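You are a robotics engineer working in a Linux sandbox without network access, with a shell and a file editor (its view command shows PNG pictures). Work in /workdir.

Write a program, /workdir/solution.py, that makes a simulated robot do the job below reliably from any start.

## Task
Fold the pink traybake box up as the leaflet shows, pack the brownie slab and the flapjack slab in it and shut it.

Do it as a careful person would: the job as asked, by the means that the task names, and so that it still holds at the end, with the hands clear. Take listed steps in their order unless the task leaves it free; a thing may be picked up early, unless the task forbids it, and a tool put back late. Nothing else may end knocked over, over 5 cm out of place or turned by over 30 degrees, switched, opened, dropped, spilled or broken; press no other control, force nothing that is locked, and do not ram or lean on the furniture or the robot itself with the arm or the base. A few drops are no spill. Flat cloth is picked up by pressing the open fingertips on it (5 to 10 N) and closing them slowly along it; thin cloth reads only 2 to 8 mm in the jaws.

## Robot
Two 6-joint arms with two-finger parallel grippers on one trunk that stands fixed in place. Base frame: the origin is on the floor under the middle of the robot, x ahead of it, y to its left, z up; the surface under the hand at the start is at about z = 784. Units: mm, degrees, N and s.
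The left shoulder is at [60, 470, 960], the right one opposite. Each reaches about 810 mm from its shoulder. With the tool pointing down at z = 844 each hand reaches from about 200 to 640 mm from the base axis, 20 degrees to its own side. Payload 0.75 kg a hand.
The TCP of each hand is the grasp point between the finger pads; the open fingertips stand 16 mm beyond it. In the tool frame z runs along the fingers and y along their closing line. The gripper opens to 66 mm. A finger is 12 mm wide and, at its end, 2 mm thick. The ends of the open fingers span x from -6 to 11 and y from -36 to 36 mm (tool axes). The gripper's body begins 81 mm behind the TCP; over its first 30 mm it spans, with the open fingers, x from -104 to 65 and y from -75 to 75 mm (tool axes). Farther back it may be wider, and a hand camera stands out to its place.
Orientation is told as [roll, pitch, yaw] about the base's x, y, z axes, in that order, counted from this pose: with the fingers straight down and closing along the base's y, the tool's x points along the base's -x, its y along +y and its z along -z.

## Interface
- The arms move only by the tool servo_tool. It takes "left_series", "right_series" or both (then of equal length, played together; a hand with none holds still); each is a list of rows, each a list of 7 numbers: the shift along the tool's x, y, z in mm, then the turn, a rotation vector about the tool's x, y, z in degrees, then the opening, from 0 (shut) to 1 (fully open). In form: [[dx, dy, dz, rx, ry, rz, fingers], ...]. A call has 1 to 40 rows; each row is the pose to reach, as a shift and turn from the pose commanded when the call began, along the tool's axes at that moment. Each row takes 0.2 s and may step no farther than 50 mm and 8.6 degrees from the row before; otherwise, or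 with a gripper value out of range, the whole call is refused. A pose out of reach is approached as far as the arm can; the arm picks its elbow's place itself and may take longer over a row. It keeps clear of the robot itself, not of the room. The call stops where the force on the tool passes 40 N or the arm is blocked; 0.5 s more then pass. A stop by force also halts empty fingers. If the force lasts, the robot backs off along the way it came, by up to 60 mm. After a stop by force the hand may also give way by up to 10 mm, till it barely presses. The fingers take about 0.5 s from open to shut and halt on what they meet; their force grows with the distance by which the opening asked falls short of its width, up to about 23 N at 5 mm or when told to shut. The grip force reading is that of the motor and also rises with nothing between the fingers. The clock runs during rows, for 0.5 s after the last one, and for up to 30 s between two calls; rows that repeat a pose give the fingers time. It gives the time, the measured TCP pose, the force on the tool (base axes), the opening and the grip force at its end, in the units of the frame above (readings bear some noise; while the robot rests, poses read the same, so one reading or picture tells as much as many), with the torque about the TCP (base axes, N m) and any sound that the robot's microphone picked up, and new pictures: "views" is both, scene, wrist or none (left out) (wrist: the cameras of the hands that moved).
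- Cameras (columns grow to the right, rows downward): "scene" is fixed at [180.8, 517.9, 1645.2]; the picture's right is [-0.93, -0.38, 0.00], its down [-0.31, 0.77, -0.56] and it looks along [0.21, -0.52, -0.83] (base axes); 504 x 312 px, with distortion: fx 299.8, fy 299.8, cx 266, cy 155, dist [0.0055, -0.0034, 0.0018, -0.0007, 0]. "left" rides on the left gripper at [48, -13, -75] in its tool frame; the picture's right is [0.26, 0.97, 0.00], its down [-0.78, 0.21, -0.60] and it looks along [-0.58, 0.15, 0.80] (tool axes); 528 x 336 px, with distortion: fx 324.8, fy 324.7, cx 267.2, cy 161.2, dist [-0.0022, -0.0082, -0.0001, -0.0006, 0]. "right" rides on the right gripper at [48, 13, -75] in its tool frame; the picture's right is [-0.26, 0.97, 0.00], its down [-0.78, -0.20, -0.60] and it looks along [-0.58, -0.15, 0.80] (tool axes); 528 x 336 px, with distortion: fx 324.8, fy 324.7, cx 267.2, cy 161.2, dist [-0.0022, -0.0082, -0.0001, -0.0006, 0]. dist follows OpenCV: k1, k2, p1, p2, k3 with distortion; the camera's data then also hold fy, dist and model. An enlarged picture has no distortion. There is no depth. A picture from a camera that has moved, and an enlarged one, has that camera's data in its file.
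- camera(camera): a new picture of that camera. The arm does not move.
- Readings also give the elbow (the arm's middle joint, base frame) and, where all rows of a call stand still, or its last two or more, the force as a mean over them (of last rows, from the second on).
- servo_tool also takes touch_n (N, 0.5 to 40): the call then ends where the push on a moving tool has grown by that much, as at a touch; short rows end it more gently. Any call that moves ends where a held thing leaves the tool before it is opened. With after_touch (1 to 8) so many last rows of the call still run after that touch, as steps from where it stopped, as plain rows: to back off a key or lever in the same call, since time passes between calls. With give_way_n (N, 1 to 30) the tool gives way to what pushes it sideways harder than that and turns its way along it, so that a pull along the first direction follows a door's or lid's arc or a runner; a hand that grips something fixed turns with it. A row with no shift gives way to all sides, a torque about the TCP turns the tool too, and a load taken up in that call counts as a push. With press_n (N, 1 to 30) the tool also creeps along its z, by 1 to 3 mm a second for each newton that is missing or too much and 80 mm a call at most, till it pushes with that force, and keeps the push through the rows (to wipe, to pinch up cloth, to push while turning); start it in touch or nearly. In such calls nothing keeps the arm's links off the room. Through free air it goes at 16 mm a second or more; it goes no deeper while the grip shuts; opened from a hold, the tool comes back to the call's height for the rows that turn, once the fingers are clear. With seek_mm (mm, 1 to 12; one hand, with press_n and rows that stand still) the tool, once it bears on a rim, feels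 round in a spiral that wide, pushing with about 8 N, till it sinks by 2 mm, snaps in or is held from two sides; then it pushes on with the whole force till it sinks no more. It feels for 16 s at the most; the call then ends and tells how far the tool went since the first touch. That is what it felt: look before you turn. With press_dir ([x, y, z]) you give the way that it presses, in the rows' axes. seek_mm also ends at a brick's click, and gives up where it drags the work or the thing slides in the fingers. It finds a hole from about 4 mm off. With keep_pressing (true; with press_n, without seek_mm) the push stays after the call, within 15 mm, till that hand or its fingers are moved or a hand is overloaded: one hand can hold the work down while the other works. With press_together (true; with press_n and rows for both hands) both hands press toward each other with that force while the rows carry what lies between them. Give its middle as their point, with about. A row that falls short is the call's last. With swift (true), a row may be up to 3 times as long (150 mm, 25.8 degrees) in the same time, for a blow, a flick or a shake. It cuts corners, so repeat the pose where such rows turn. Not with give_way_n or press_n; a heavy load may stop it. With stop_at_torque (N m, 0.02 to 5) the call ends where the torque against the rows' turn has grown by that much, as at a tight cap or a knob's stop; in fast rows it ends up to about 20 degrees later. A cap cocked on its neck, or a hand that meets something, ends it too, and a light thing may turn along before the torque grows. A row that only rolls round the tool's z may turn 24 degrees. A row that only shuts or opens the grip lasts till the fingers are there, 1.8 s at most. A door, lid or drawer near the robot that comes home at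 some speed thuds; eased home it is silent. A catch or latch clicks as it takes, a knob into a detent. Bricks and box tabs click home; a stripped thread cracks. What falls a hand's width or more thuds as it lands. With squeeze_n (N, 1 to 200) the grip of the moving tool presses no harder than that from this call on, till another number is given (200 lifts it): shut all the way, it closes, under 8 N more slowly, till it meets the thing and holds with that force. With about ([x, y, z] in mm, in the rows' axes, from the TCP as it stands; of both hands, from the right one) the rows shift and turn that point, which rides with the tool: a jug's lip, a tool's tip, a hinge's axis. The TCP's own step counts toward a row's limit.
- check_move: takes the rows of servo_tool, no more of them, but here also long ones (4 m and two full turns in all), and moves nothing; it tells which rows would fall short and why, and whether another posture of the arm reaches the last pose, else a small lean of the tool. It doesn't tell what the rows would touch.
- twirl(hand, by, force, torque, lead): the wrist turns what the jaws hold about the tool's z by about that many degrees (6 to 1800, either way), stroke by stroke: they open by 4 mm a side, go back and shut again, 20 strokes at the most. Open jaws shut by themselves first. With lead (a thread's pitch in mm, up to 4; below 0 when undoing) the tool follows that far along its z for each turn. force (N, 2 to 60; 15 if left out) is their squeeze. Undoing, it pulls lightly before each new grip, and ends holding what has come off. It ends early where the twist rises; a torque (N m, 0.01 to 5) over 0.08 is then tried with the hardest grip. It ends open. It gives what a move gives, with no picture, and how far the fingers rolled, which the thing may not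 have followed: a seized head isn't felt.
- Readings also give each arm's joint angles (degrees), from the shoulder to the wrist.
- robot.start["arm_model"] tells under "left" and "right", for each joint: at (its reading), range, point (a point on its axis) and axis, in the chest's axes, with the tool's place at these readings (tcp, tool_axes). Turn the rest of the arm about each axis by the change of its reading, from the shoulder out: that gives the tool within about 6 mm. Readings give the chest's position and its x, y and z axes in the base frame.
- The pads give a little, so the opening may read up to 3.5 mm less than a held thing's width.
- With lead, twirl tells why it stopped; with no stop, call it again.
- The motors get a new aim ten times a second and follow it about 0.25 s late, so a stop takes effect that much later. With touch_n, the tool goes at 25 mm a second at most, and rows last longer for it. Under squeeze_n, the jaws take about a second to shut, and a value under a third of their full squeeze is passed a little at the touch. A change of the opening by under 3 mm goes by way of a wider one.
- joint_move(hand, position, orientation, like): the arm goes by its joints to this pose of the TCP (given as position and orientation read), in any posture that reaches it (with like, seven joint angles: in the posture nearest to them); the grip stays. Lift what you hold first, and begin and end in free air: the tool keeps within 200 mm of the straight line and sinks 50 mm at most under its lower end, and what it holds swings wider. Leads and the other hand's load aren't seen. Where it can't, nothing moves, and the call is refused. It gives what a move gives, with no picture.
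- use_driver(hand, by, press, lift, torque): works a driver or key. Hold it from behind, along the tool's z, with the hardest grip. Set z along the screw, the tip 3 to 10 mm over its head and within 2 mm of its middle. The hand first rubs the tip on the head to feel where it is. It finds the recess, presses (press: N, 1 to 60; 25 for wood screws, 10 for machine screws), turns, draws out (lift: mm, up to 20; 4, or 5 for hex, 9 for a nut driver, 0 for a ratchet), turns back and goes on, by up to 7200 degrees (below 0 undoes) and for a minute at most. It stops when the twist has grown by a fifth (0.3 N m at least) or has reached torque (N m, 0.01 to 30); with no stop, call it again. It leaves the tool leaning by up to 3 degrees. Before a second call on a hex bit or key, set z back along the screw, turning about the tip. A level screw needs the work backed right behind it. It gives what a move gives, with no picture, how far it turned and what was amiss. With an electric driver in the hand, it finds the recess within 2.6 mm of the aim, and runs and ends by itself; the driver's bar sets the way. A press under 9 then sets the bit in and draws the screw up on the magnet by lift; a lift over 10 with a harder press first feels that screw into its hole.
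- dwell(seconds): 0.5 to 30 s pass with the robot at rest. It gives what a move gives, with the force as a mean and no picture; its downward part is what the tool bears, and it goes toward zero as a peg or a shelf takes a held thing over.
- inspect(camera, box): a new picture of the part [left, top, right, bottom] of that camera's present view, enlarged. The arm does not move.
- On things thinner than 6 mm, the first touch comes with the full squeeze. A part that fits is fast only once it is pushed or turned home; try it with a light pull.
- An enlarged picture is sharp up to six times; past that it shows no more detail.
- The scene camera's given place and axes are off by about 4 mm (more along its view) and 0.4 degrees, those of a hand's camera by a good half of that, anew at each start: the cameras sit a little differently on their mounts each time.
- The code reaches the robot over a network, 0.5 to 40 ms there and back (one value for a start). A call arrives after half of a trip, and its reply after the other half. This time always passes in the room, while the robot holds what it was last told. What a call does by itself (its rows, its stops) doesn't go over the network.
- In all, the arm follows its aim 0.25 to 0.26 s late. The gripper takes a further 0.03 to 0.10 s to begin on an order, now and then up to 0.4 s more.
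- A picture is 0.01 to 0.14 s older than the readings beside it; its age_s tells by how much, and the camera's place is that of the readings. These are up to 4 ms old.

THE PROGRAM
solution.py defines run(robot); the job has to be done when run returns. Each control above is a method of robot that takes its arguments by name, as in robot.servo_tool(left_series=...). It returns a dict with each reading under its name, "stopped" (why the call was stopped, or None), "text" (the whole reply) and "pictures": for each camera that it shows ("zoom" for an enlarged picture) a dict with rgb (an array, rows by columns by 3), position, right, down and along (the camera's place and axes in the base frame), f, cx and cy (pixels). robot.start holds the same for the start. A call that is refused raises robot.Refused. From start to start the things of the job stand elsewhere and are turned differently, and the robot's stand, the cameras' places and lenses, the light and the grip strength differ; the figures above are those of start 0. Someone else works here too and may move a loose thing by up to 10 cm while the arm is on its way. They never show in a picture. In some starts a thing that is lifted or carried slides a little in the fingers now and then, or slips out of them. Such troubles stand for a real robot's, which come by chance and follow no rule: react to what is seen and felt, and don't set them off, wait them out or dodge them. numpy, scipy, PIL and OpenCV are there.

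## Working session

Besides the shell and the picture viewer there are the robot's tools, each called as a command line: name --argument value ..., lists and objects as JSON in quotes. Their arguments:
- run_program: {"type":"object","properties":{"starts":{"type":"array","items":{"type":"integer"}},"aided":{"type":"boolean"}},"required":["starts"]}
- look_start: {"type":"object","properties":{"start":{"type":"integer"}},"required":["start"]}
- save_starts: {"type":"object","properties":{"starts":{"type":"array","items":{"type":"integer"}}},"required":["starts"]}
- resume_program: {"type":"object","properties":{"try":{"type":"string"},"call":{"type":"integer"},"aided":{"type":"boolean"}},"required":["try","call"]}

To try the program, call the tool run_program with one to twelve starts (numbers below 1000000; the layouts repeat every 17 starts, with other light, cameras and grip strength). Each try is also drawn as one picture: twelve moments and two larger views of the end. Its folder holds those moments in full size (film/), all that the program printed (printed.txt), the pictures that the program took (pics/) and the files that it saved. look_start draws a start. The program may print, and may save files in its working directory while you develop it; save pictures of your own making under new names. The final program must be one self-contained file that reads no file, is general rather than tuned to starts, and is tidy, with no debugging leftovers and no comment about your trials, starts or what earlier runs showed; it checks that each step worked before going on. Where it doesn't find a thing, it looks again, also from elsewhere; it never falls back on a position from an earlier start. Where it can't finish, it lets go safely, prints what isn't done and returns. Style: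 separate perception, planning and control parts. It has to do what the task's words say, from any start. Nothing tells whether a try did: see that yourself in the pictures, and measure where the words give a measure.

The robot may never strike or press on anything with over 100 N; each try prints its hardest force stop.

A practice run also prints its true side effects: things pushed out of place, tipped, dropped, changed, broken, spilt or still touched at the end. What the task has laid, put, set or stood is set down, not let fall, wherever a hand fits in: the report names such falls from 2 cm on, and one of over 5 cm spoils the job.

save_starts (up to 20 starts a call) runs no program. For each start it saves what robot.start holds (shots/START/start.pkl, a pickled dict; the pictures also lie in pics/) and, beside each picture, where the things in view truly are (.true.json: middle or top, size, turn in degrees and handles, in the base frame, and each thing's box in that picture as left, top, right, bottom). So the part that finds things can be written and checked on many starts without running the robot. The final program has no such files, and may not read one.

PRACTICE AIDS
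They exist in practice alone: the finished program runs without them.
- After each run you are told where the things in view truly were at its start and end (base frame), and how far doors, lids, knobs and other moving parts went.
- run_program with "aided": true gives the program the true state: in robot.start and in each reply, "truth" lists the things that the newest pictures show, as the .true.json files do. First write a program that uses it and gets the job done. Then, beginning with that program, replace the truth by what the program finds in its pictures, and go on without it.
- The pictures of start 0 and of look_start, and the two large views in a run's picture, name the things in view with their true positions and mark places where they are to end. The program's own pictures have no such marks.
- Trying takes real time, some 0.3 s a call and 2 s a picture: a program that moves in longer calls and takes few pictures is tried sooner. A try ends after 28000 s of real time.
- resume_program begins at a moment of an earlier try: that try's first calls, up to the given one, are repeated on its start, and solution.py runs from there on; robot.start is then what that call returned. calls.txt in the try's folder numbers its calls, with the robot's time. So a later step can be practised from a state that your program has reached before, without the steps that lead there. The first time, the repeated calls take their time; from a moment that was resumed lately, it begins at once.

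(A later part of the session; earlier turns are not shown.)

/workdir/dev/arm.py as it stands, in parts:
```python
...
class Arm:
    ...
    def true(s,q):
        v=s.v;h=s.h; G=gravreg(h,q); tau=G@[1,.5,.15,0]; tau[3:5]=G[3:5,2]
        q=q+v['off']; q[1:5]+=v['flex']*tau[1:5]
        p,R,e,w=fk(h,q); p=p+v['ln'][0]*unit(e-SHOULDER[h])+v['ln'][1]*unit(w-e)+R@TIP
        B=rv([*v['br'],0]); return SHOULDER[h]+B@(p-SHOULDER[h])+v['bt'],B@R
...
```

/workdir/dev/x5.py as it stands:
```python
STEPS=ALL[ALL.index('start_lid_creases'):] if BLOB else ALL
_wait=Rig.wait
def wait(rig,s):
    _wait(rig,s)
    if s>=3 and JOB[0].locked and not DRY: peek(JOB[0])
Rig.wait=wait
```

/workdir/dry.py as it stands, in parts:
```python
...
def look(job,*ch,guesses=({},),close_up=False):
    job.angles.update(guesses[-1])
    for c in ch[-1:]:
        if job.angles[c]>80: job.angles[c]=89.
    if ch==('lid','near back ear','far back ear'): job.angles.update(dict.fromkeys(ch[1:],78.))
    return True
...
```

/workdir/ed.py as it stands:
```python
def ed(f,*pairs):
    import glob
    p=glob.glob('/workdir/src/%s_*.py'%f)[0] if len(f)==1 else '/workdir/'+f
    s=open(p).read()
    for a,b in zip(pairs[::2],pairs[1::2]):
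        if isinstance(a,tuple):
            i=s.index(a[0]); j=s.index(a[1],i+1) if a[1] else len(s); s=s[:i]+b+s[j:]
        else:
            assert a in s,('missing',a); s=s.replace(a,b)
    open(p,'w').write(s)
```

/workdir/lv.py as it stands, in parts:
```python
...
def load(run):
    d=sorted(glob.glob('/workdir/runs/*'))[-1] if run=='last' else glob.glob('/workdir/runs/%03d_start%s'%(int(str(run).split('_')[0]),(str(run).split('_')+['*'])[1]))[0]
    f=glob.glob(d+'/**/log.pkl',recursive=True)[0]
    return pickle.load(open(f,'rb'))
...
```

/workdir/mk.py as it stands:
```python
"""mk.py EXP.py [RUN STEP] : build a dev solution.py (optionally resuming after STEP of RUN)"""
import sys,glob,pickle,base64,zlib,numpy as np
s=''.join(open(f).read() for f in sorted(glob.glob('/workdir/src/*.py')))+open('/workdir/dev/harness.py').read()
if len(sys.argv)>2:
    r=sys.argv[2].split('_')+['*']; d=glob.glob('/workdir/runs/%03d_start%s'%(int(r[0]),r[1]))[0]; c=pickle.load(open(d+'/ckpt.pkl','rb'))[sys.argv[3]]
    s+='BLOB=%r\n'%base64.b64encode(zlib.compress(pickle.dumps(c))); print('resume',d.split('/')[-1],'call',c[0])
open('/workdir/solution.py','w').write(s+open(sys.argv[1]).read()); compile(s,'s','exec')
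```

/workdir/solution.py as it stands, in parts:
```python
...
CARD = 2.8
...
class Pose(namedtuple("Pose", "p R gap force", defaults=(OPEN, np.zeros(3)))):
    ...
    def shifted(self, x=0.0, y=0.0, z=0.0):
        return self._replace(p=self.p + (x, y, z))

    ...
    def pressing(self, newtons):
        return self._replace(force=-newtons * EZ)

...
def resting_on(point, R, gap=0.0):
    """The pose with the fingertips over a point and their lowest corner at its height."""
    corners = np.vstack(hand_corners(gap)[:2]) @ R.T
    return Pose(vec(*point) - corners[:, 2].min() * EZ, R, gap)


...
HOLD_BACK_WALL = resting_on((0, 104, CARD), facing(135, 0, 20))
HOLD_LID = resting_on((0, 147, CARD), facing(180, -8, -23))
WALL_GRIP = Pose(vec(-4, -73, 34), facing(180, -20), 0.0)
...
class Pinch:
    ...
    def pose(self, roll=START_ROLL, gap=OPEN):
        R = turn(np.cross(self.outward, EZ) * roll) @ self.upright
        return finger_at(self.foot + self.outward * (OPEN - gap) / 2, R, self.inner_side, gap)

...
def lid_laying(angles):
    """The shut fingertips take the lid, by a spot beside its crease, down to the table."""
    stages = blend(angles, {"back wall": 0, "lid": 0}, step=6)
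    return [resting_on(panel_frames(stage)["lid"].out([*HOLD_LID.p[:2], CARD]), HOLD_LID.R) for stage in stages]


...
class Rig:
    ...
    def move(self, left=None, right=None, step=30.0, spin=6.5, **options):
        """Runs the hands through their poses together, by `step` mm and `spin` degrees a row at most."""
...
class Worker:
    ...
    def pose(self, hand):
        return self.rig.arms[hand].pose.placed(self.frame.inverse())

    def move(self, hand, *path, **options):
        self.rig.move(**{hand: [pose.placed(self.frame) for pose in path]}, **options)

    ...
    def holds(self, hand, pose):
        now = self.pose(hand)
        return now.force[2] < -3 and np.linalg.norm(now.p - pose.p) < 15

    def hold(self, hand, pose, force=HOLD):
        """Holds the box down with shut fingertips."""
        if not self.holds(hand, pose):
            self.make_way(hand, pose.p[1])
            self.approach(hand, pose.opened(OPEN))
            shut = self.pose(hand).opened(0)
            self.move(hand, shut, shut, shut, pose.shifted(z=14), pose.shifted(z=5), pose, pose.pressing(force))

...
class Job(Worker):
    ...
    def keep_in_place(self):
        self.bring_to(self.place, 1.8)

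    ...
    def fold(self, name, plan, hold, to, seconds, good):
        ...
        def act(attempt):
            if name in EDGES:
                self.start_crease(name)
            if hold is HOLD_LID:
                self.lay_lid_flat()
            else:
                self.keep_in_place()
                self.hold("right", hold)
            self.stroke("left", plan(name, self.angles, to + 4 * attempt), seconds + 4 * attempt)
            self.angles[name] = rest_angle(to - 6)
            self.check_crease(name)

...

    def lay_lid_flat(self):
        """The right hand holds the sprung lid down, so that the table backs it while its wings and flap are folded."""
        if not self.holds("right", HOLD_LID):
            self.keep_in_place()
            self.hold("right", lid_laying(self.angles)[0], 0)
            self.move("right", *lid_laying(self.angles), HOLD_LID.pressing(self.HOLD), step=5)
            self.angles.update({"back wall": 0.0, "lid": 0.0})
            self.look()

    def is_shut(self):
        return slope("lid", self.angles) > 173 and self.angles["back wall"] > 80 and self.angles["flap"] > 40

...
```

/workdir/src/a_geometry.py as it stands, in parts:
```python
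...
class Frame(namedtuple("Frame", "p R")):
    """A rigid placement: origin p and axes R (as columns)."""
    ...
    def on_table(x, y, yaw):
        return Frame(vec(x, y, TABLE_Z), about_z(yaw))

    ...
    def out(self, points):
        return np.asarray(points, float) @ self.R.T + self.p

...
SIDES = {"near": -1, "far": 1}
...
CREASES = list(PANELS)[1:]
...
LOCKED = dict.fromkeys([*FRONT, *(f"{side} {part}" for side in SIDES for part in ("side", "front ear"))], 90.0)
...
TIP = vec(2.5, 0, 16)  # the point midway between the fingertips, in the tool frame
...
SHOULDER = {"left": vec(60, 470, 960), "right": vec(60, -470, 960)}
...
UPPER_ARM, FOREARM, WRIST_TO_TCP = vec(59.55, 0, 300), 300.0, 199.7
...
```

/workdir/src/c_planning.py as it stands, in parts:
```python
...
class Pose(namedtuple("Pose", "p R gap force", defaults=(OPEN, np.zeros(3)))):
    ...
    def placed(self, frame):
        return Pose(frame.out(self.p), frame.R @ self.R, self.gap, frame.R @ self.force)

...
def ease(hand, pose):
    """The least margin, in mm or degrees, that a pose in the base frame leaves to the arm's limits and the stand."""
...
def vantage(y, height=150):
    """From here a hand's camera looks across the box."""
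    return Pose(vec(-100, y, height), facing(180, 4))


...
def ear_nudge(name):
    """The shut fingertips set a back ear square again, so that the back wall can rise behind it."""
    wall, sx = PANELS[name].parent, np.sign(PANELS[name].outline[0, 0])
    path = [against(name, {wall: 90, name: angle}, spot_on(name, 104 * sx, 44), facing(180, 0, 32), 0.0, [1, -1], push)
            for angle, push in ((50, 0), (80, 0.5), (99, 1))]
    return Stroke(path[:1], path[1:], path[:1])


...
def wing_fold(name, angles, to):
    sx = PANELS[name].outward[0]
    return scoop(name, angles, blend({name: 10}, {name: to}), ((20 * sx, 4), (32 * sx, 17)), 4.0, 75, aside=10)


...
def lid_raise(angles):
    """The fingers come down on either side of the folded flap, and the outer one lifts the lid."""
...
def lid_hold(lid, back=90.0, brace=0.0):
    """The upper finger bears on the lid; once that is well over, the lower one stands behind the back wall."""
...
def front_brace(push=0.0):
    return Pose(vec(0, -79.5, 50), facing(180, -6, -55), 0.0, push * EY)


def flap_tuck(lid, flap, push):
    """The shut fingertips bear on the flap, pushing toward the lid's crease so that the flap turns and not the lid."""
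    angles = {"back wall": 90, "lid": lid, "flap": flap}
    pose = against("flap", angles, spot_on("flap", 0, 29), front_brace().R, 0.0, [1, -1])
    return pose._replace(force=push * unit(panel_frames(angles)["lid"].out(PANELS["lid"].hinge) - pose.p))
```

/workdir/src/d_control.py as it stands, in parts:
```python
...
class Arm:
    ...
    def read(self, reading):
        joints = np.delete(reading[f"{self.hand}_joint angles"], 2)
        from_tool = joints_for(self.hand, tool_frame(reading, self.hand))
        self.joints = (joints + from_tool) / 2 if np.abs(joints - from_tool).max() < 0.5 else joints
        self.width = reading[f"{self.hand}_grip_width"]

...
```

View /workdir/pics/m.png

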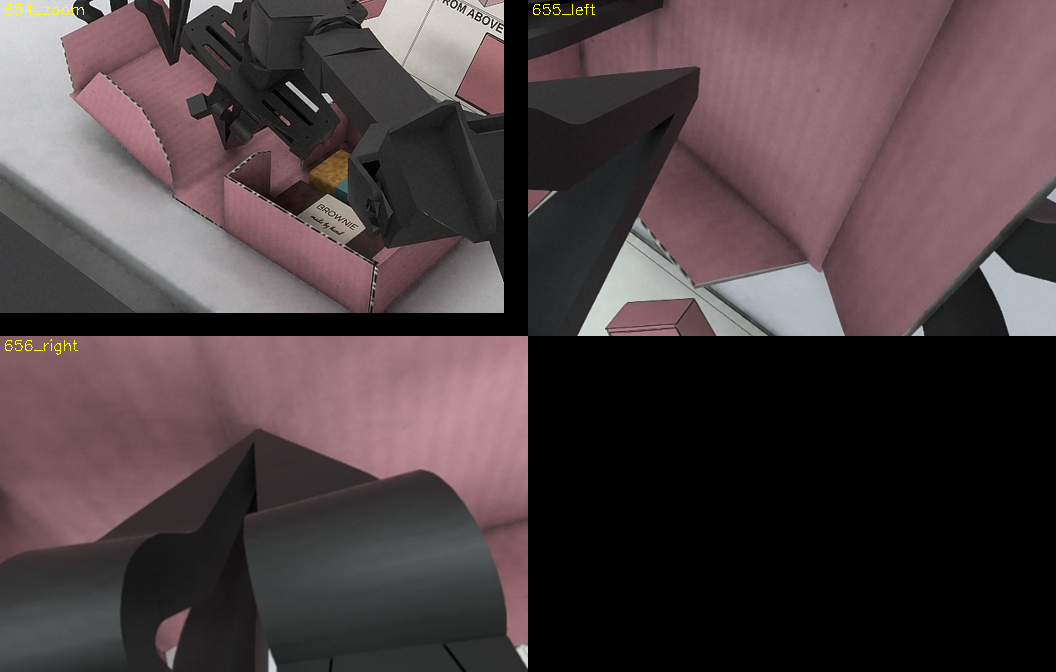

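```bash
cd /workdir; cat dry.py
```

```text
"""dry.py [x y yaw]: run the built solution.py on a fake robot, report clearances"""
import sys,pickle,numpy as np
G={'__name__':'sol'}; exec(compile(open('/workdir/solution.py').read(),'solution.py','exec'),G); globals().update({k:v for k,v in G.items() if k[0]!='_'})
G['DRY']=True; G['VERBOSE']=0
def surf(P):
    h=ConvexHull(P); E={tuple(sorted((s[i],s[j]))) for s in h.simplices for i,j in ((0,1),(1,2),(0,2))}
    return np.vstack([np.linspace(P[a],P[b],int(np.linalg.norm(P[a]-P[b])/12)+2) for a,b in E])
FS=surf(FINGER.points); PS=np.vstack([surf(s.points) for s in PALM])
def pts(p): return np.vstack([(FS+p.gap/2*EY)*(1,s,1) for s in (1,-1)]+[PS])@p.R.T+p.p
def fill(o):
    g=np.mgrid[o[:,0].min():o[:,0].max():10,o[:,1].min():o[:,1].max():10].reshape(2,-1).T
    return lifted(np.vstack([rim_points(o,4),[p for p in g if cv2.pointPolygonTest(o.astype('float32'),tuple(map(float,p)),False)>=0] or o]),1.4)
PP={n:fill(p.outline) for n,p in PANELS.items()}
FR=[]
class Fake:
    Refused=RuntimeError
    def __init__(s): s.start=pickle.load(open('/workdir/shots/11/start.pkl','rb'))
    def attach(s,job): s.job=job
    def dwell(s,**k): return {}
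F=Fake(); SEQ={}; F.t=0; F.mv=[]
_c=Arm.command
def command(a,pose,moving=True):
    SEQ.setdefault(a.hand,[]).append(pose); return _c(a,pose,moving)
Arm.command=command
def send(rig,commands,options):
    job=JOB[0]; n=len(next(iter(SEQ.values()),[])); W={}
    def note(k,v,lim):
        if v<lim: W[k]=min(W.get(k,1e9),v)
    fr=panel_frames(job.angles); names=[f.name for f in traceback.extract_stack()]
    mv=[]; f=sys._getframe()
    while f:
        if f.f_code.co_name in('act','pinch') and 'name' in f.f_locals and not mv: mv=[f.f_locals['name']]
        f=f.f_back
    if 'raise_front' in names or 'lock_tabs' in names or 'grip_wall' in names: mv=['front wall']
    if {'lay_lid_flat','lower_lid','tuck_flap','press_lid'}&set(names) or ({'raise_back','raise_lid'}&set(names) and 'stroke' in names): mv=mv+['back wall']
    if 'swing' in names or 'hold' in names: mv=[]
    for i in range(n):
        P={h:SEQ[h][i] if h in SEQ else rig.arms[h].pose for h in HANDS}
        P={h:p.opened(60) if p.gap==0 and 'pinch' in names and h=='left' else p for h,p in P.items()}
        note('hands',hand_distance((pts(P['left'])-P['right'].p)@P['right'].R,P['right'].gap).min(),16)
        for h in SEQ:
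            p=P[h]; X=pts(p); q=rig.arms[h].model.readings_for(p)
            note(h[0]+'.elbow',q[2],30); note(h[0]+'.q4',q[4],15); note(h[0]+'.q4max',124-q[4],4); note(h[0]+'.q3',172-abs(q[3]),40); note(h[0]+'.q5',172-abs(q[5]),12)
            note(h[0]+'.platform',np.maximum(X[:,0]-182,X[:,2]-833).min(),15); note(h[0]+'.palmz',X[-len(PS):,2].min()-784,20)
            note(h[0]+'.apron',np.maximum(500-X[:,1],X[:,2]-867).min(),15)
            note(h[0]+'.leaflet',(590+(X[:,2]-784)*.35-X[:,0]).min(),0)
            if 'drag' not in names or 'hold' in names or 'grip_wall' in names:
                for m in PANELS:
                    Q=fr[m].out(PP[m])
                    if any(hangs_on(m,c) for c in mv) or Q[:,2].max()<4: continue
                    note(h[0]+':'+short(m),hand_distance((job.frame.out(Q)-p.p)@p.R,p.gap).min()-1.4,3)
    F.t+=.2*len(next(iter(commands.values())))+.5; rig.reply={'clock':F.t}
    if W: print('  ',where(),' '.join('%s=%.0f'%kv for kv in W.items()))
    for h,c in commands.items():
        a=rig.arms[h]; a.commanded=Frame(*c[-1][:2]); a.joints=a.model.readings_for(a.pose)
        a.width=max(a.pose.gap,56 if 'pinch' in names and 'park' not in names else 46 if a.pose.gap==33 and h=='right' else 8 if job.locked and h=='right' and 15<a.pose.p[2]-784<40 else 0)
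    rig.clicked|='press_edge' in names
    SEQ.clear()
Rig._send=send
def wait(rig,s): F.t+=s
Rig.wait=wait
def jump(rig,h,p):
    a=rig.arms[h]; a.joints=a.model.readings_for(p); a.restart(a.pose.gap,chain(h,a.joints).tool)
Rig.jump=jump
import json
N=int(sys.argv[1]); T={}
for c in ('scene','left','right'): T.update({t['name']:t for t in json.load(open('/workdir/shots/%d/pics/000_%s.true.json'%(N,c)))['things']})
SL={n:Frame.on_table(*T[n+' slab']['centre'][:2],T[n+' slab']['yaw']-90) if n+' slab' in T else Frame.on_table(330,-150,0) for n in SLABS}
def look(job,*ch,guesses=({},),close_up=False):
    job.angles.update(guesses[-1])
    for c in ch[-1:]:
        if job.angles[c]>80: job.angles[c]=89.
    if ch==('lid','near back ear','far back ear'): job.angles.update(dict.fromkeys(ch[1:],78.))
    return True
Worker.look=Worker.sees=look
def study(job,_):
    job.park(*HANDS)
    if not job.found: t=T['pink traybake box']; job.frame=Frame.on_table(*t['centre'][:2],t['yaw']); job.found=True
    for hand,arm in job.rig.arms.items():
        job.park(OTHER[hand])
        for pose in viewpoints(arm.model,job.frame,8,[arm.joints]+[v.joints for v in job.views if v.hand==hand]):
            job.rig.swing(**{hand:pose}); job.views.append(View(hand,arm.joints,None,0))
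    job.park(*HANDS)
Job.study_blank=study; Eyes.scene=Eyes.hand=lambda *a:None
G['find_slab']=lambda p,n,b:SL[n]
def fs(p,n,s): SL[n]=s; return s
G['follow_slab']=fs
if len(sys.argv)>2: G['STEPS']=sys.argv[2:]
if len(sys.argv)>2 and 'pack' in sys.argv:
    def skip(job): job.angles.update({n:90. for n in CREASES if not hangs_on(n,'back wall')}); job.fixed=LOCKED; job.place=job.frame=work_place((70,115),104,job.slabs.values())
    G['STEPS']=['survey',skip,'pack']
G['run'](F)
```

```bash
cd /workdir; cat > t/hl.py <<'E'
import pickle,sys,glob,numpy as np
for d in sorted(glob.glob('/workdir/runs/%03d_start*'%int(sys.argv[1]))):
    L=pickle.load(open(d+'/log.pkl','rb')); print(d[-12:],end=' ')
    for e in L:
        if e['tag']=='fold_lid_panels' and 'arms' in e and 'right' in e['arms'] and e['arms']['right']['F'][2]<-10 and e['arms']['right']['p'][1]>100:
            print(e['n'],e['arms']['right']['p'].round(1),end=' ')
        if e['tag']=='fold_lid_panels' and 'look' in e and 'check_crease' in e['at']:
            t=e['look']['true']; print('|',t and (round(t[2][0][2][0][1],1),[round(t[2][1][n]) for n in ('back wall','lid','near wing','far wing','flap')]),end=' ')
    print()
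E
python3 t/hl.py 75 | sed 's/np.float64//g'; python3 t/hl.py 67 | sed 's/np.float64//g'; for s in 85 86 87 88; do sed -n '/== fold_lid/,/== raise_lid/p' runs/075_start$s/out.txt | cut -c1-140; done
```

```text
/075_start85 496 [  1.4 146.1   4.4] | ((-35.1), [0, 0, 93, 13, 15]) | ((-35.0), [0, 0, 93, 96, 15]) | ((-35.2), [0, 0, 93, 96, 63]) 
/075_start86 501 [  0.8 144.5   3. ] | ((-36.2), [0, 0, 95, 13, 15]) | ((-36.3), [0, 0, 95, 96, 15]) | ((-36.8), [0, 0, 95, 96, 63]) 
/075_start87 494 [  0.9 144.4   4. ] | ((-35.7), [0, 0, 94, 12, 15]) | ((-35.9), [0, 0, 94, 93, 15]) | ((-36.0), [0, 0, 94, 93, 62]) 
/075_start88 480 [ -0.3 144.6   4. ] | ((-35.8), [0, 0, 95, 14, 15]) | ((-35.9), [0, 0, 95, 96, 15]) | ((-36.0), [0, 0, 95, 96, 63]) 
/075_start89 480 [  0.6 144.4   4.3] | ((-35.6), [0, 0, 95, 14, 15]) | ((-35.9), [0, 0, 95, 96, 15]) | ((-36.1), [0, 0, 95, 96, 64]) 
/075_start90 522 [  0.  143.8   2.9] | ((-36.9), [0, 0, 94, 14, 15]) | ((-37.2), [0, 0, 94, 96, 15]) | ((-37.2), [0, 0, 94, 96, 62]) 
/075_start96 511 [ -0.3 145.4   2.8] | ((-38.2), [0, 0, 95, 14, 15]) | ((-38.5), [0, 0, 95, 95, 15]) | ((-38.9), [0, 0, 95, 95, 63]) 
/075_start98 489 [1.000e-01 1.446e+02 4.000e+00] | ((-34.6), [0, 0, 94, 14, 15]) | ((-34.8), [0, 0, 94, 93, 15]) | ((-35.3), [0, 0, 94, 93, 63]) 
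067_start112 489 [ -1.6 146.1   3.2] | ((-32.9), [0, 0, 92, 14, 13]) | ((-32.6), [0, 0, 92, 96, 13]) | ((-33.2), [0, 0, 92, 96, 62]) 
067_start113 496 [ -2.7 146.4   3.1] | ((-30.8), [0, 0, 95, 10, 8]) | ((-31.0), [0, 0, 95, 96, 8]) | ((-31.1), [0, 0, 95, 96, 63]) 
067_start114 488 [ -1.3 144.6   3. ] | ((-32.2), [0, 0, 94, 14, 13]) | ((-32.1), [0, 0, 94, 94, 13]) | ((-32.5), [0, 0, 94, 94, 62]) 
067_start115 477 [ -1.  145.8   4.9] | ((-35.1), [0, 0, 96, 12, 13]) | ((-35.5), [0, 0, 96, 95, 13]) | ((-35.9), [0, 0, 96, 95, 63]) 
067_start116 505 [ -1.6 145.    3.7] | ((-35.1), [0, 0, 94, 14, 13]) | ((-35.2), [0, 0, 94, 95, 13]) | ((-35.3), [0, 0, 94, 95, 63]) 
067_start121 465 [ -1.5 145.8   3.4] | ((-34.1), [0, 0, 94, 14, 14]) | ((-34.3), [0, 0, 94, 94, 14]) | ((-34.7), [0, 0, 94, 94, 64]) 
067_start122 468 [ -1.6 145.3   3.3] | ((-33.6), [0, 0, 96, 14, 13]) | ((-33.7), [0, 0, 96, 96, 13]) | ((-34.1), [0, 0, 96, 96, 64]) 
067_start123 473 [ -0.4 144.3   2.3] | ((-26.9), [0, 0, 96, 13, 8]) | ((-27.0), [0, 0, 96, 95, 8]) | ((-27.1), [0, 0, 96, 95, 63]) 
067_start124 
067_start125 474 [ -0.4 145.4   4.8] | ((-29.4), [0, 0, 96, 8, 14]) | ((-29.1), [0, 0, 96, 94, 14]) | ((-29.2), [0, 0, 96, 94, 63]) 
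067_start126 475 [ -2.5 145.1   3.4] | ((-33.2), [0, 0, 95, 14, 13]) | ((-33.4), [0, 0, 94, 95, 13]) | ((-33.9), [0, 0, 94, 95, 64]) 
067_start127 465 [ -1.3 146.7   3.6] | ((-34.5), [0, 0, 94, 14, 13]) | ((-34.5), [0, 0, 94, 96, 13]) | ((-34.9), [0, 0, 94, 96, 63]) 
== fold_lid_panels 476 t907
  487 drag (403 -33 0.2)
  498 lay_lid_ BW=-0 L=0
  506 peek (402 -35 0.7) NW=156
  510 check_cr NW=93
  516 peek (403 -35 1.2) FW=161
  520 check_cr FW=96
  528 peek (403 -35 1.2) FL=109
  532 check_cr FL=63
== raise_lid 532 t1021
== fold_lid_panels 481 t918
  492 drag (404 -34 0.3)
  503 lay_lid_ BW=-0 L=0
  511 peek (402 -36 0.4) NW=159
  515 check_cr NW=95
  522 peek (402 -36 0.8) FW=160
  526 check_cr FW=96
  534 peek (402 -37 1.0) FL=108
  538 check_cr FL=63
== raise_lid 538 t1034
== fold_lid_panels 474 t907
  485 drag (402 -33 0.3)
  496 lay_lid_ BW=-0 L=0
  504 peek (401 -36 0.1) NW=157
  508 check_cr NW=94
  514 peek (401 -36 0.3) FW=156
  518 check_cr ERR[-0.2  2.9  0. ] FW=93
  526 peek (401 -36 0.3) FL=107
  530 check_cr FL=62
== raise_lid 530 t1024
== fold_lid_panels 460 t888
  471 drag (403 -32 0.5)
  482 lay_lid_ BW=-0 L=0
  490 peek (403 -36 0.7) NW=159
  494 check_cr NW=95
  501 peek (403 -36 0.8) FW=160
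  505 check_cr FW=96
  513 peek (403 -36 0.8) FL=108
  517 check_cr FL=63
== raise_lid 517 t1005
```

```bash
cd /workdir; for y in 147 156 168; do python3 mk.py dev/x5.py; sed -i "s/HOLD_LID = resting_on((0, 147,/HOLD_LID = resting_on((0, $y,/" solution.py; echo "#### $y"; timeout 200 python3 dry.py 5 | sed -n '/== fold_lid/,/== raise_lid/p' | cut -c1-150; done; cat src/*.py > solution.py
```

```text
#### 147
== fold_lid_panels 0 t877
   bring_to/drag/grip_wall r:NFE=0
   fold/lay_lid_flat/hold r:L=2
   fold_lid_panels/fold/stroke l.q4=9
   fold_lid_panels/fold/stroke l.q4=9
   fold_lid_panels/fold/stroke l.leaflet=-0
== raise_lid 0 t980
#### 156
== fold_lid_panels 0 t877
   bring_to/drag/grip_wall r:NFE=0
   fold/lay_lid_flat/hold r:L=2
   fold_lid_panels/fold/stroke l.q4=9
   fold_lid_panels/fold/stroke l.q4=9
   fold_lid_panels/fold/stroke l.leaflet=-0
   fold_lid_panels/fold/stroke hands=14
   fold_lid_panels/fold/stroke hands=14
== raise_lid 0 t980
#### 168
== fold_lid_panels 0 t877
   bring_to/drag/grip_wall r:NFE=0
   fold/lay_lid_flat/hold r:L=2
   fold_lid_panels/fold/lay_lid_flat r:NBE=-2
   fold_lid_panels/fold/stroke hands=14
   fold_lid_panels/fold/stroke l.q4=9
   fold_lid_panels/fold/stroke l.q4=9
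   fold/stroke/hover hands=13
   fold_lid_panels/fold/stroke l.leaflet=-0
   fold_lid_panels/fold/stroke hands=8
   fold_lid_panels/fold/stroke hands=8
== raise_lid 0 t982
```

```bash
cd /workdir; python3 - <<'E'
import re
L=[l.split() for l in open('runs/076_start164/calls.txt')]
print(L[0],L[1])
o=[l for l in L if l[0].isdigit() and 735<float(l[1])<900]
print(' | '.join('%s %s %s'%(l[0],l[1],' '.join(l[3:])[:8]) for l in o))
E
ls runs/076_start164/pics | grep png | awk -F_ '$1>420 && $1<520' | tr '\n' ' '; cat runs/076_start164/pics/$(ls runs/076_start164/pics | grep left.json | tail -1)
```

```text
['1', '1.8', 's', 'joint_move'] ['2', '2.9', 's', 'joint_move']
379 738.1 servo_to | 380 740.3 servo_to | 381 742.2 servo_to | 382 745.0 servo_to | 383 747.5 dwell | 384 749.8 servo_to | 385 752.2 servo_to | 386 753.9 servo_to | 387 753.9 camera | 388 754.0 inspect | 389 760.2 servo_to | 390 762.5 servo_to | 391 765.1 servo_to | 392 766.4 servo_to | 393 766.4 camera | 394 766.5 inspect | 395 768.6 servo_to | 396 771.2 servo_to | 397 779.6 servo_to | 398 782.5 servo_to | 399 786.0 dwell | 400 786.8 servo_to | 401 787.7 servo_to | 402 788.5 servo_to | 403 790.0 servo_to | 404 791.5 servo_to | 405 792.2 joint_mo | 406 793.8 servo_to | 407 795.7 servo_to | 408 797.2 servo_to | 409 800.5 servo_to | 410 800.6 camera | 411 800.6 inspect | 412 805.0 servo_to | 413 807.4 servo_to | 414 808.5 servo_to | 415 808.5 camera | 416 808.5 inspect | 417 810.5 servo_to | 418 813.0 servo_to | 419 821.4 servo_to | 420 824.3 servo_to | 421 827.8 dwell | 422 829.7 servo_to | 423 832.0 servo_to | 424 832.0 camera | 425 832.1 inspect | 426 834.3 servo_to | 427 835.8 servo_to | 428 837.1 servo_to | 429 837.1 camera | 430 837.2 inspect | 431 839.1 servo_to | 432 841.7 servo_to | 433 850.0 servo_to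 | 434 853.0 servo_to | 435 856.5 dwell | 436 858.2 servo_to | 437 860.6 servo_to | 438 860.6 camera | 439 860.6 inspect | 440 862.1 joint_mo | 441 866.3 servo_to | 442 866.3 camera | 443 866.4 camera | 444 866.4 inspect | 445 868.3 servo_to | 446 870.0 servo_to | 447 871.6 servo_to | 448 874.3 servo_to | 449 874.3 camera | 450 874.4 inspect | 451 879.4 servo_to | 452 881.2 servo_to | 453 886.1 servo_to | 454 894.7 servo_to | 455 895.4 servo_to
422_left.png 423_right.png 424_zoom.png 427_left.png 428_right.png 429_zoom.png 439_right.png 440_zoom.png 445_left.png 446_zoom.png 463_left.png 464_zoom.png 468_left.png 469_zoom.png 477_left.png 478_zoom.png 483_left.png 484_zoom.png 492_left.png 493_zoom.png 496_left.png 497_right.png 498_zoom.png 503_left.png 504_zoom.png 513_left.png 514_zoom.png 515_zoom.png {"position": [250.5, -36.6, 1129.0], "right": [-0.3053, 0.912, -0.274], "down": [0.7353, 0.4086, 0.5407], "along": [0.6051, -0.0363, -0.7953], "f": 324.8, "cx": 267.2, "cy": 161.2, "fy": 324.7, "dist": [-0.0022, -0.0082, -0.0001, -0.0006, 0], "model": "radial", "age_s": 0.034}
```

```bash
cd /workdir; grep -l "STOP.*left the tool" runs/0[5-7]*/out.txt | wc -l; grep -h "STOP" runs/0[5-7]*/out.txt | awk '{print $3, $7, $8, $11,$12,$13,$14}' | sed 's/^[a-z_]*\///' | sort | uniq -c | sort -rn | head -30; cat > t/st.py <<'E'
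import pickle,sys,glob,numpy as np
for f in sorted(glob.glob('/workdir/runs/0[5-7]*/out.txt')):
    t=open(f).read()
    if not any('STOP' in l and 'pinch' in l for l in t.split('\n')): continue
    L=pickle.load(open(f[:-7]+'log.pkl','rb'))
    for i,e in enumerate(L):
        if e['r'].get('stopped') and 'pinch' in e['at']:
            print(f[14:27],e['n'],e['r']['stopped'][:70])
            for x in L[i-1:i+3]: print('    ',x['n'],x['call'],x['r'].get('left_position'),x['r'].get('left_force'),x['r'].get('left_grip_width'),np.round(x['kw'].get('left_series',[[0]*7]),1)[:4,2].tolist())
E
python3 t/st.py | head -50
```

```text
59
     19 lock_tabs/roll_front 28 (right held thing left the
     18 lock_tabs/roll_front 29 (right held thing left the
     12 lock_tabs/roll_front 3 (right held thing left the
     12 ['stopped (right hand): thing left the tool;
      5 lock_tabs/roll_front 1 (right held thing left the
      4 lock_tabs/roll_front 27 (right held thing left the
      1 set_down/carry 9 (right held thing left the
      1 set_down/carry 10 (right held thing left the
      1 roll_front 27 (right held thing left the
      1 lock_tabs/roll_front 4 (right held thing left the
      1 lock_tabs/roll_front 26 (right held thing left the
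      1 lock_tabs/roll_front 24 (right held thing left the
      1 lock_tabs/roll_front 2 (right held thing left the
      1 lock_tabs/press_tabs_home 8 (right held thing left the
      1 lock_tabs/press_tabs_home 12 (left force on the tool
      1 lock_tabs/press_tabs_home 11 (right held thing left the
      1 hover/rise 9 (right held thing left the
      1 carry/carry 16 (right held thing left the
      1 ['stopped (right hand): on the tool passed
```

```bash
cd /workdir; python3 - <<'E'
from ed import ed
ed('c','HOLD_LID = resting_on((0, 147, CARD)','HOLD_LID = resting_on((0, 157, CARD)')
ed('e','''                self.lay_lid_flat()
''','''                self.hold_lid_flat(HOLD_LID.shifted(y=5 * attempt))
''',('    def lay_lid_flat(self):','    def is_shut'),'''    def hold_lid_flat(self, pose):
        """The right hand holds the sprung lid down, so that the table backs it while its wings and flap are folded."""
        if not self.holds("right", HOLD_LID):
            self.keep_in_place()
            self.hold("right", lid_laying(self.angles)[0], 0)
            self.move("right", *lid_laying(self.angles), HOLD_LID.pressing(self.HOLD), step=5)
            self.angles.update({"back wall": 0.0, "lid": 0.0})
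            self.look()
        self.move("right", self.pose("right").pressing(0), pose.shifted(z=3), pose, pose.pressing(self.HOLD))

''')
E
sed -i 's/lay_lid_flat/hold_lid_flat/' dry.py; python3 mk.py dev/x5.py; timeout 200 python3 dry.py 5 | sed -n '/== fold_lid/,$p' | cut -c1-150;  cat src/*.py > solution.py; python3 t/fin.py 076 zoom 1 pics/f1.png; cat t/fin.py
```

```text
== fold_lid_panels 0 t877
   bring_to/drag/grip_wall r:NFE=0
   fold/hold_lid_flat/hold r:L=2
   fold_lid_panels/fold/hold_lid_flat r:NBE=3
   fold_lid_panels/fold/hold_lid_flat r:NBE=3
   fold_lid_panels/fold/stroke l.q4=9
   fold_lid_panels/fold/stroke l.q4=9
   fold_lid_panels/fold/hold_lid_flat r:NBE=3
   fold_lid_panels/fold/stroke l.leaflet=-0
   fold_lid_panels/fold/hold_lid_flat r:NBE=3
   fold_lid_panels/fold/stroke hands=14
   fold_lid_panels/fold/stroke hands=14
== raise_lid 0 t987
   grip_wall/hover/rise r:NBE=3
   raise_back/grip_wall r:NFE=0
   raise_back/square_back_ears/stroke l:NBE=-8
   raise_back/square_back_ears/stroke l:FBE=-8
   raise_back/lift_lid l:FL=-1
   raise_back/lift_lid l:FL=-4
== shut 0 t1062
   shut/lower_lid l.palmz=16
   shut/lower_lid l.palmz=16 r:FR=0
== back_off 0 t1115
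== end 0 t1124
import sys,glob,cv2,numpy as np
run=sys.argv[1]; kind=sys.argv[2]; back=int(sys.argv[3])
tiles=[]
for d in sorted(glob.glob(f'/workdir/runs/{run}_start*')):
    fs=sorted(glob.glob(d+f'/pics/*_{kind}.png'),key=lambda f:int(f.split('/')[-1].split('_')[0]))
    im=cv2.resize(cv2.imread(fs[-back]),(440,280))
    cv2.putText(im,d.split('start')[-1]+' '+fs[-back].split('/')[-1],(4,16),0,0.5,(0,255,255),1)
    tiles.append(im)
while len(tiles)%4: tiles.append(tiles[0]*0)
cv2.imwrite(sys.argv[4],np.vstack([np.hstack(tiles[i:i+4]) for i in range(0,len(tiles),4)]))
```

```bash
cd /workdir; cat > t/hl2.py <<'E'
import sys,glob; sys.path.insert(0,"/workdir")
exec(''.join(open(f).read() for f in sorted(glob.glob('/workdir/src/*.py'))))
def reach(hand,p): return np.linalg.norm(p.p-(WRIST_TO_TCP+TIP[2])*p.R[:,2]-SHOULDER[hand])
A={**dict.fromkeys(CREASES,0.),**LOCKED,'near back ear':88,'far back ear':88,'near wing':12,'far wing':12,'flap':14}
for y in (-35,-47,-55):
    F=Frame.on_table(405,y,0); o={}
    o['hold']=[('right',HOLD_LID),('right',HOLD_LID.shifted(y=10))]
    o['lay']=[('right',p) for p in lid_laying({**A,'back wall':42,'lid':9})]
    for s in SIDES:
        o[s+'wing']=[('left',p) for p in sum(wing_fold(s+' wing',A,160),[])]
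        o[s+'ear']=[('left',p) for p in sum(ear_nudge(s+' back ear'),[])]
    o['lid']=[('left',lid_hold(a)) for a in (20,60,75,90)]
    o['raise']=[('left',p) for p in sum(lid_raise({**A,'lid':8,'flap':60}),[])]
    o['vant']=[('left',vantage(0,250))]
    o['brace']=[('right',front_brace()),('right',flap_tuck(75,110,0))]
    print(y,{k:(round(max(reach(h,p.placed(F)) for h,p in v)),round(min(ease(h,p.placed(F)) for h,p in v))) for k,v in o.items()})
E
python3 t/hl2.py
```

```text
-35 {'hold': (607, -13), 'lay': (599, -5), 'nearwing': (316, -3), 'nearear': (445, 20), 'farwing': (586, 7), 'farear': (500, 31), 'lid': (508, 24), 'raise': (506, 10), 'vant': (637, -43), 'brace': (381, 15)}
-47 {'hold': (597, -3), 'lay': (589, 5), 'nearwing': (326, -2), 'nearear': (454, 20), 'farwing': (592, 2), 'farear': (508, 31), 'lid': (517, 24), 'raise': (514, 10), 'vant': (647, -53), 'brace': (375, 15)}
-55 {'hold': (590, 4), 'lay': (582, 12), 'nearwing': (333, -1), 'nearear': (460, 20), 'farwing': (595, -2), 'farear': (513, 32), 'lid': (523, 24), 'raise': (519, 10), 'vant': (653, -59), 'brace': (371, 15)}
```

View /workdir/pics/f1.png

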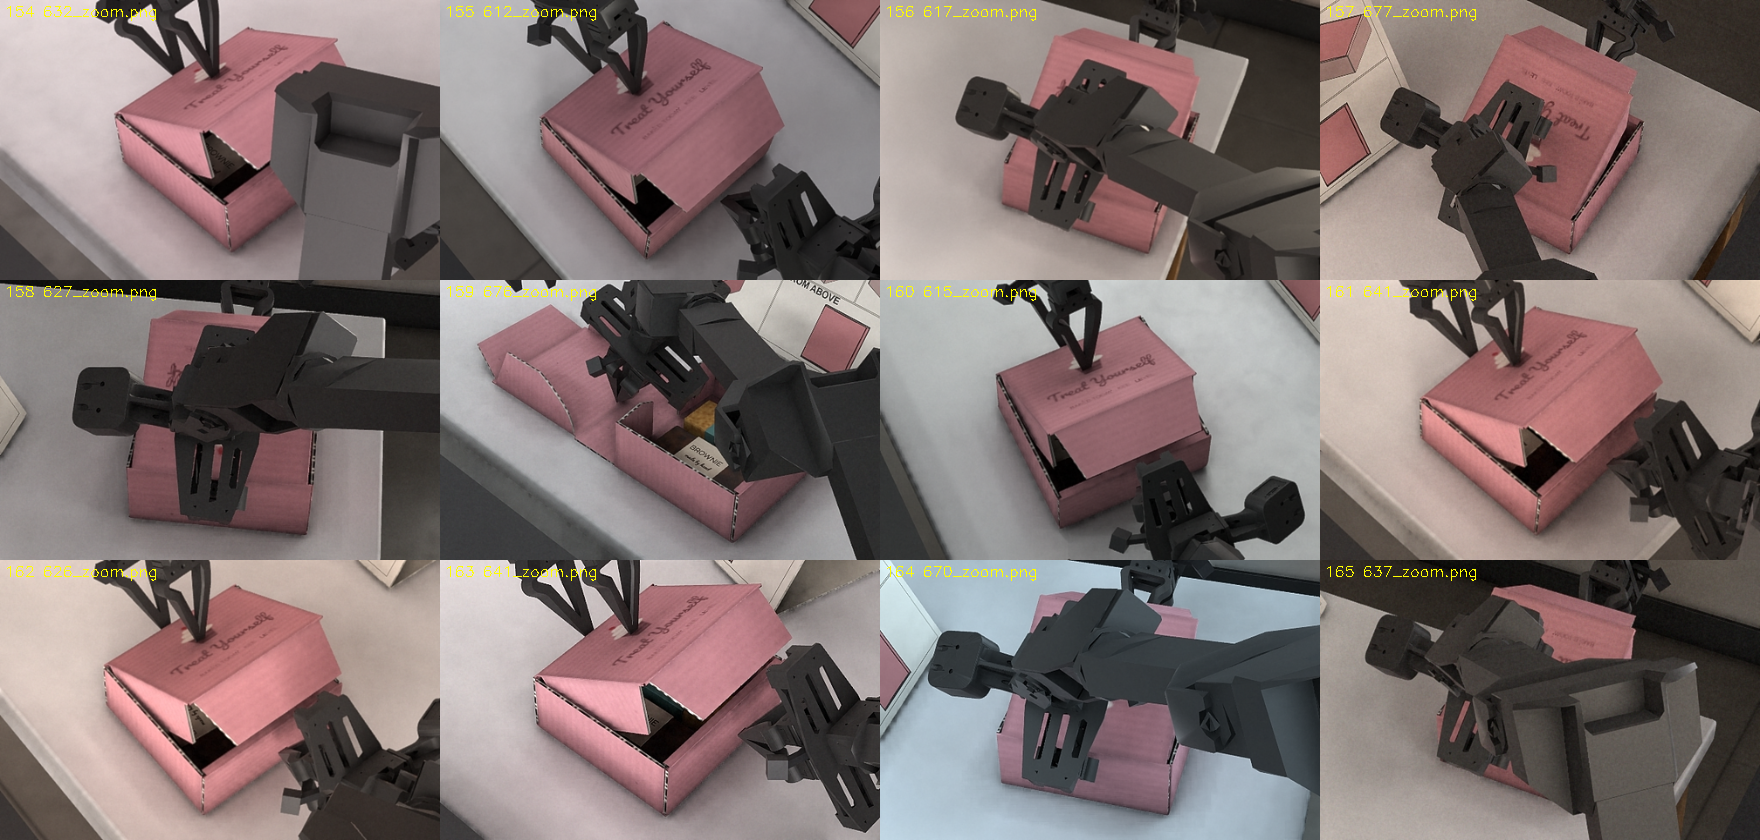

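```bash
cd /workdir; python3 - <<'E'
from ed import ed
ed('e','Frame.on_table(405, -35, 0)','Frame.on_table(405, -47, 0)')
E
grep -n "hold_lid_flat\|HOLD_LID" src/*.py; python3 mk.py dev/x5.py; timeout 200 python3 dry.py 5 | sed -n '/== fold_lid/,$p' | cut -c1-150;  cat src/*.py > solution.py; python3 t/fin.py 076 left 1 pics/f1.png
```

```text
src/c_planning.py:142:HOLD_LID = resting_on((0, 157, CARD), facing(180, -8, -23))
src/c_planning.py:376:    return [resting_on(panel_frames(stage)["lid"].out([*HOLD_LID.p[:2], CARD]), HOLD_LID.R) for stage in stages]
src/e_job.py:291:            if hold is HOLD_LID:
src/e_job.py:292:                self.hold_lid_flat(HOLD_LID.shifted(y=5 * attempt))
src/e_job.py:568:            self.fold(f"{side} wing", wing_fold, HOLD_LID, 160, 10, good=87)
src/e_job.py:569:        self.fold("flap", flap_fold, HOLD_LID, 110, 8, good=52)
src/e_job.py:571:    def hold_lid_flat(self, pose):
src/e_job.py:573:        if not self.holds("right", HOLD_LID):
src/e_job.py:576:            self.move("right", *lid_laying(self.angles), HOLD_LID.pressing(self.HOLD), step=5)
== fold_lid_panels 0 t877
   bring_to/drag/grip_wall r:NFE=0
   fold/hold_lid_flat/hold r:L=2
   fold_lid_panels/fold/stroke l.q4=10
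   fold_lid_panels/fold/stroke l.q4=10
   fold_lid_panels/fold/stroke l.leaflet=-0
   fold_lid_panels/fold/stroke hands=11
   fold_lid_panels/fold/stroke hands=11
== raise_lid 0 t987
   raise_back/grip_wall r:NFE=0
   raise_back/square_back_ears/stroke l:NBE=-8
   raise_back/square_back_ears/stroke l:FBE=-8
   raise_back/lift_lid l:FL=-1
   raise_back/lift_lid l:FL=-4
== shut 0 t1062
   shut/lower_lid l.palmz=16
   shut/lower_lid l.palmz=16 r:FR=0
== back_off 0 t1116
== end 0 t1125
```

View /workdir/pics/f1.png

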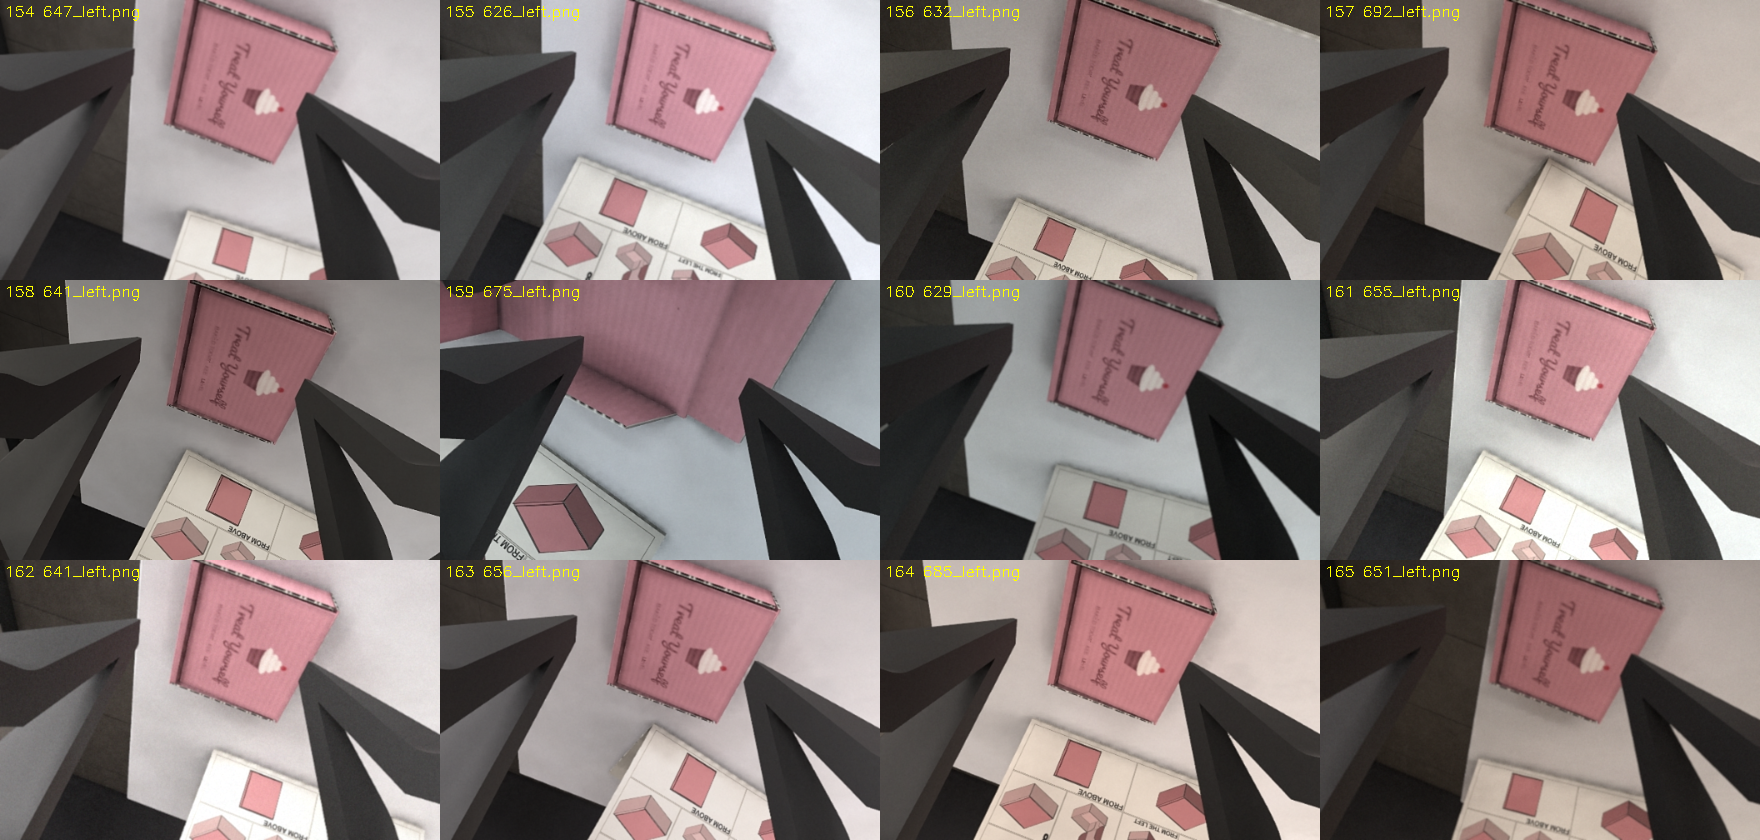

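```bash
cd /workdir; python3 - <<'E'
import json,glob
for n in range(17):
    T={}
    for c in ('scene','left','right'):
        try: T.update({t['name']:t for t in json.load(open('shots/%d/pics/000_%s.true.json'%(n,c)))['things']})
        except Exception as e: pass
    print(n,{k[:8]:(T[k].get('centre') or T[k].get('top'))[:2] for k in T if 'slab' in k or 'table' in k or 'counter' in k})
E
python3 - <<'E'
import json,cv2,numpy as np
d='/workdir/runs/076_start165/pics/000_scene'
im=cv2.imread(d+'.png'); c=json.load(open(d+'.json'))
R=np.array([c['right'],c['down'],c['along']]); im=cv2.resize(im,None,fx=2,fy=2)
for y,col in ((-124,(0,255,0)),(-150,(0,0,255))):
    P=np.array([[x,y,784] for x in (323,487)])-c['position']; q=P@R.T; u=(q[:,:2]/q[:,2:]*c['f']+(c['cx'],c['cy']))*2
    cv2.line(im,*[tuple(v.astype(int).tolist()) for v in u],col,1)
cv2.imwrite('/workdir/pics/m.png',im)
E
```

```text
0 {'brownie ': [382.0, -228.0], 'flapjack': [531.0, -239.0]}
1 {'brownie ': [377.0, -137.0], 'flapjack': [548.0, -92.0]}
2 {'brownie ': [353.0, -156.0], 'flapjack': [516.0, -170.0]}
3 {'brownie ': [420.0, -198.0], 'flapjack': [669.0, -210.0]}
4 {'brownie ': [402.0, -182.0], 'flapjack': [556.0, -166.0]}
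5 {'brownie ': [400.0, -236.0], 'flapjack': [558.0, -186.0]}
6 {'brownie ': [342.0, -185.0], 'flapjack': [477.0, -157.0]}
7 {'brownie ': [280.0, -239.0], 'flapjack': [533.0, -222.0]}
8 {'brownie ': [328.0, -135.0], 'flapjack': [547.0, -148.0]}
9 {'flapjack': [616.0, -102.0]}
10 {'brownie ': [262.0, -198.0], 'flapjack': [554.0, -204.0]}
11 {'brownie ': [311.0, -239.0], 'flapjack': [487.0, -266.0]}
12 {'brownie ': [359.0, -60.0], 'flapjack': [492.0, -80.0]}
13 {'brownie ': [308.0, -47.0], 'flapjack': [595.0, -38.0]}
14 {'brownie ': [419.0, -192.0], 'flapjack': [585.0, -175.0]}
15 {'brownie ': [360.0, -165.0], 'flapjack': [609.0, -148.0]}
16 {'brownie ': [349.0, -106.0], 'flapjack': [648.0, -100.0]}
```

```bash
cd /workdir; python3 - <<'E'
import json,cv2,numpy as np
ims=[]
for n in (12,13,16,9):
    d='/workdir/shots/%d/pics/000_scene'%n
    im=cv2.imread(d+'.png'); c=json.load(open(d+'.json'))
    R=np.array([c['right'],c['down'],c['along']])
    X,Y=np.meshgrid(np.arange(750,150,-1.5),np.arange(300,-300,-1.5),indexing='ij')
    q=(np.dstack([X,Y,X*0+784])-c['position'])@R.T; u=(q[...,:2]/q[...,2:]*c['f']+(c['cx'],c['cy'])).astype('float32')
    o=cv2.remap(im,u[...,0],u[...,1],cv2.INTER_LINEAR)
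    cv2.rectangle(o,(int((300-30)/1.5),int((750-487)/1.5)),(int((300+124)/1.5),int((750-323)/1.5)),(0,255,0),1)
    cv2.putText(o,str(n),(3,14),0,.5,(0,255,255)); ims.append(o)
cv2.imwrite('/workdir/pics/m.png',np.hstack(ims))
E
```

```text
(no output)
```

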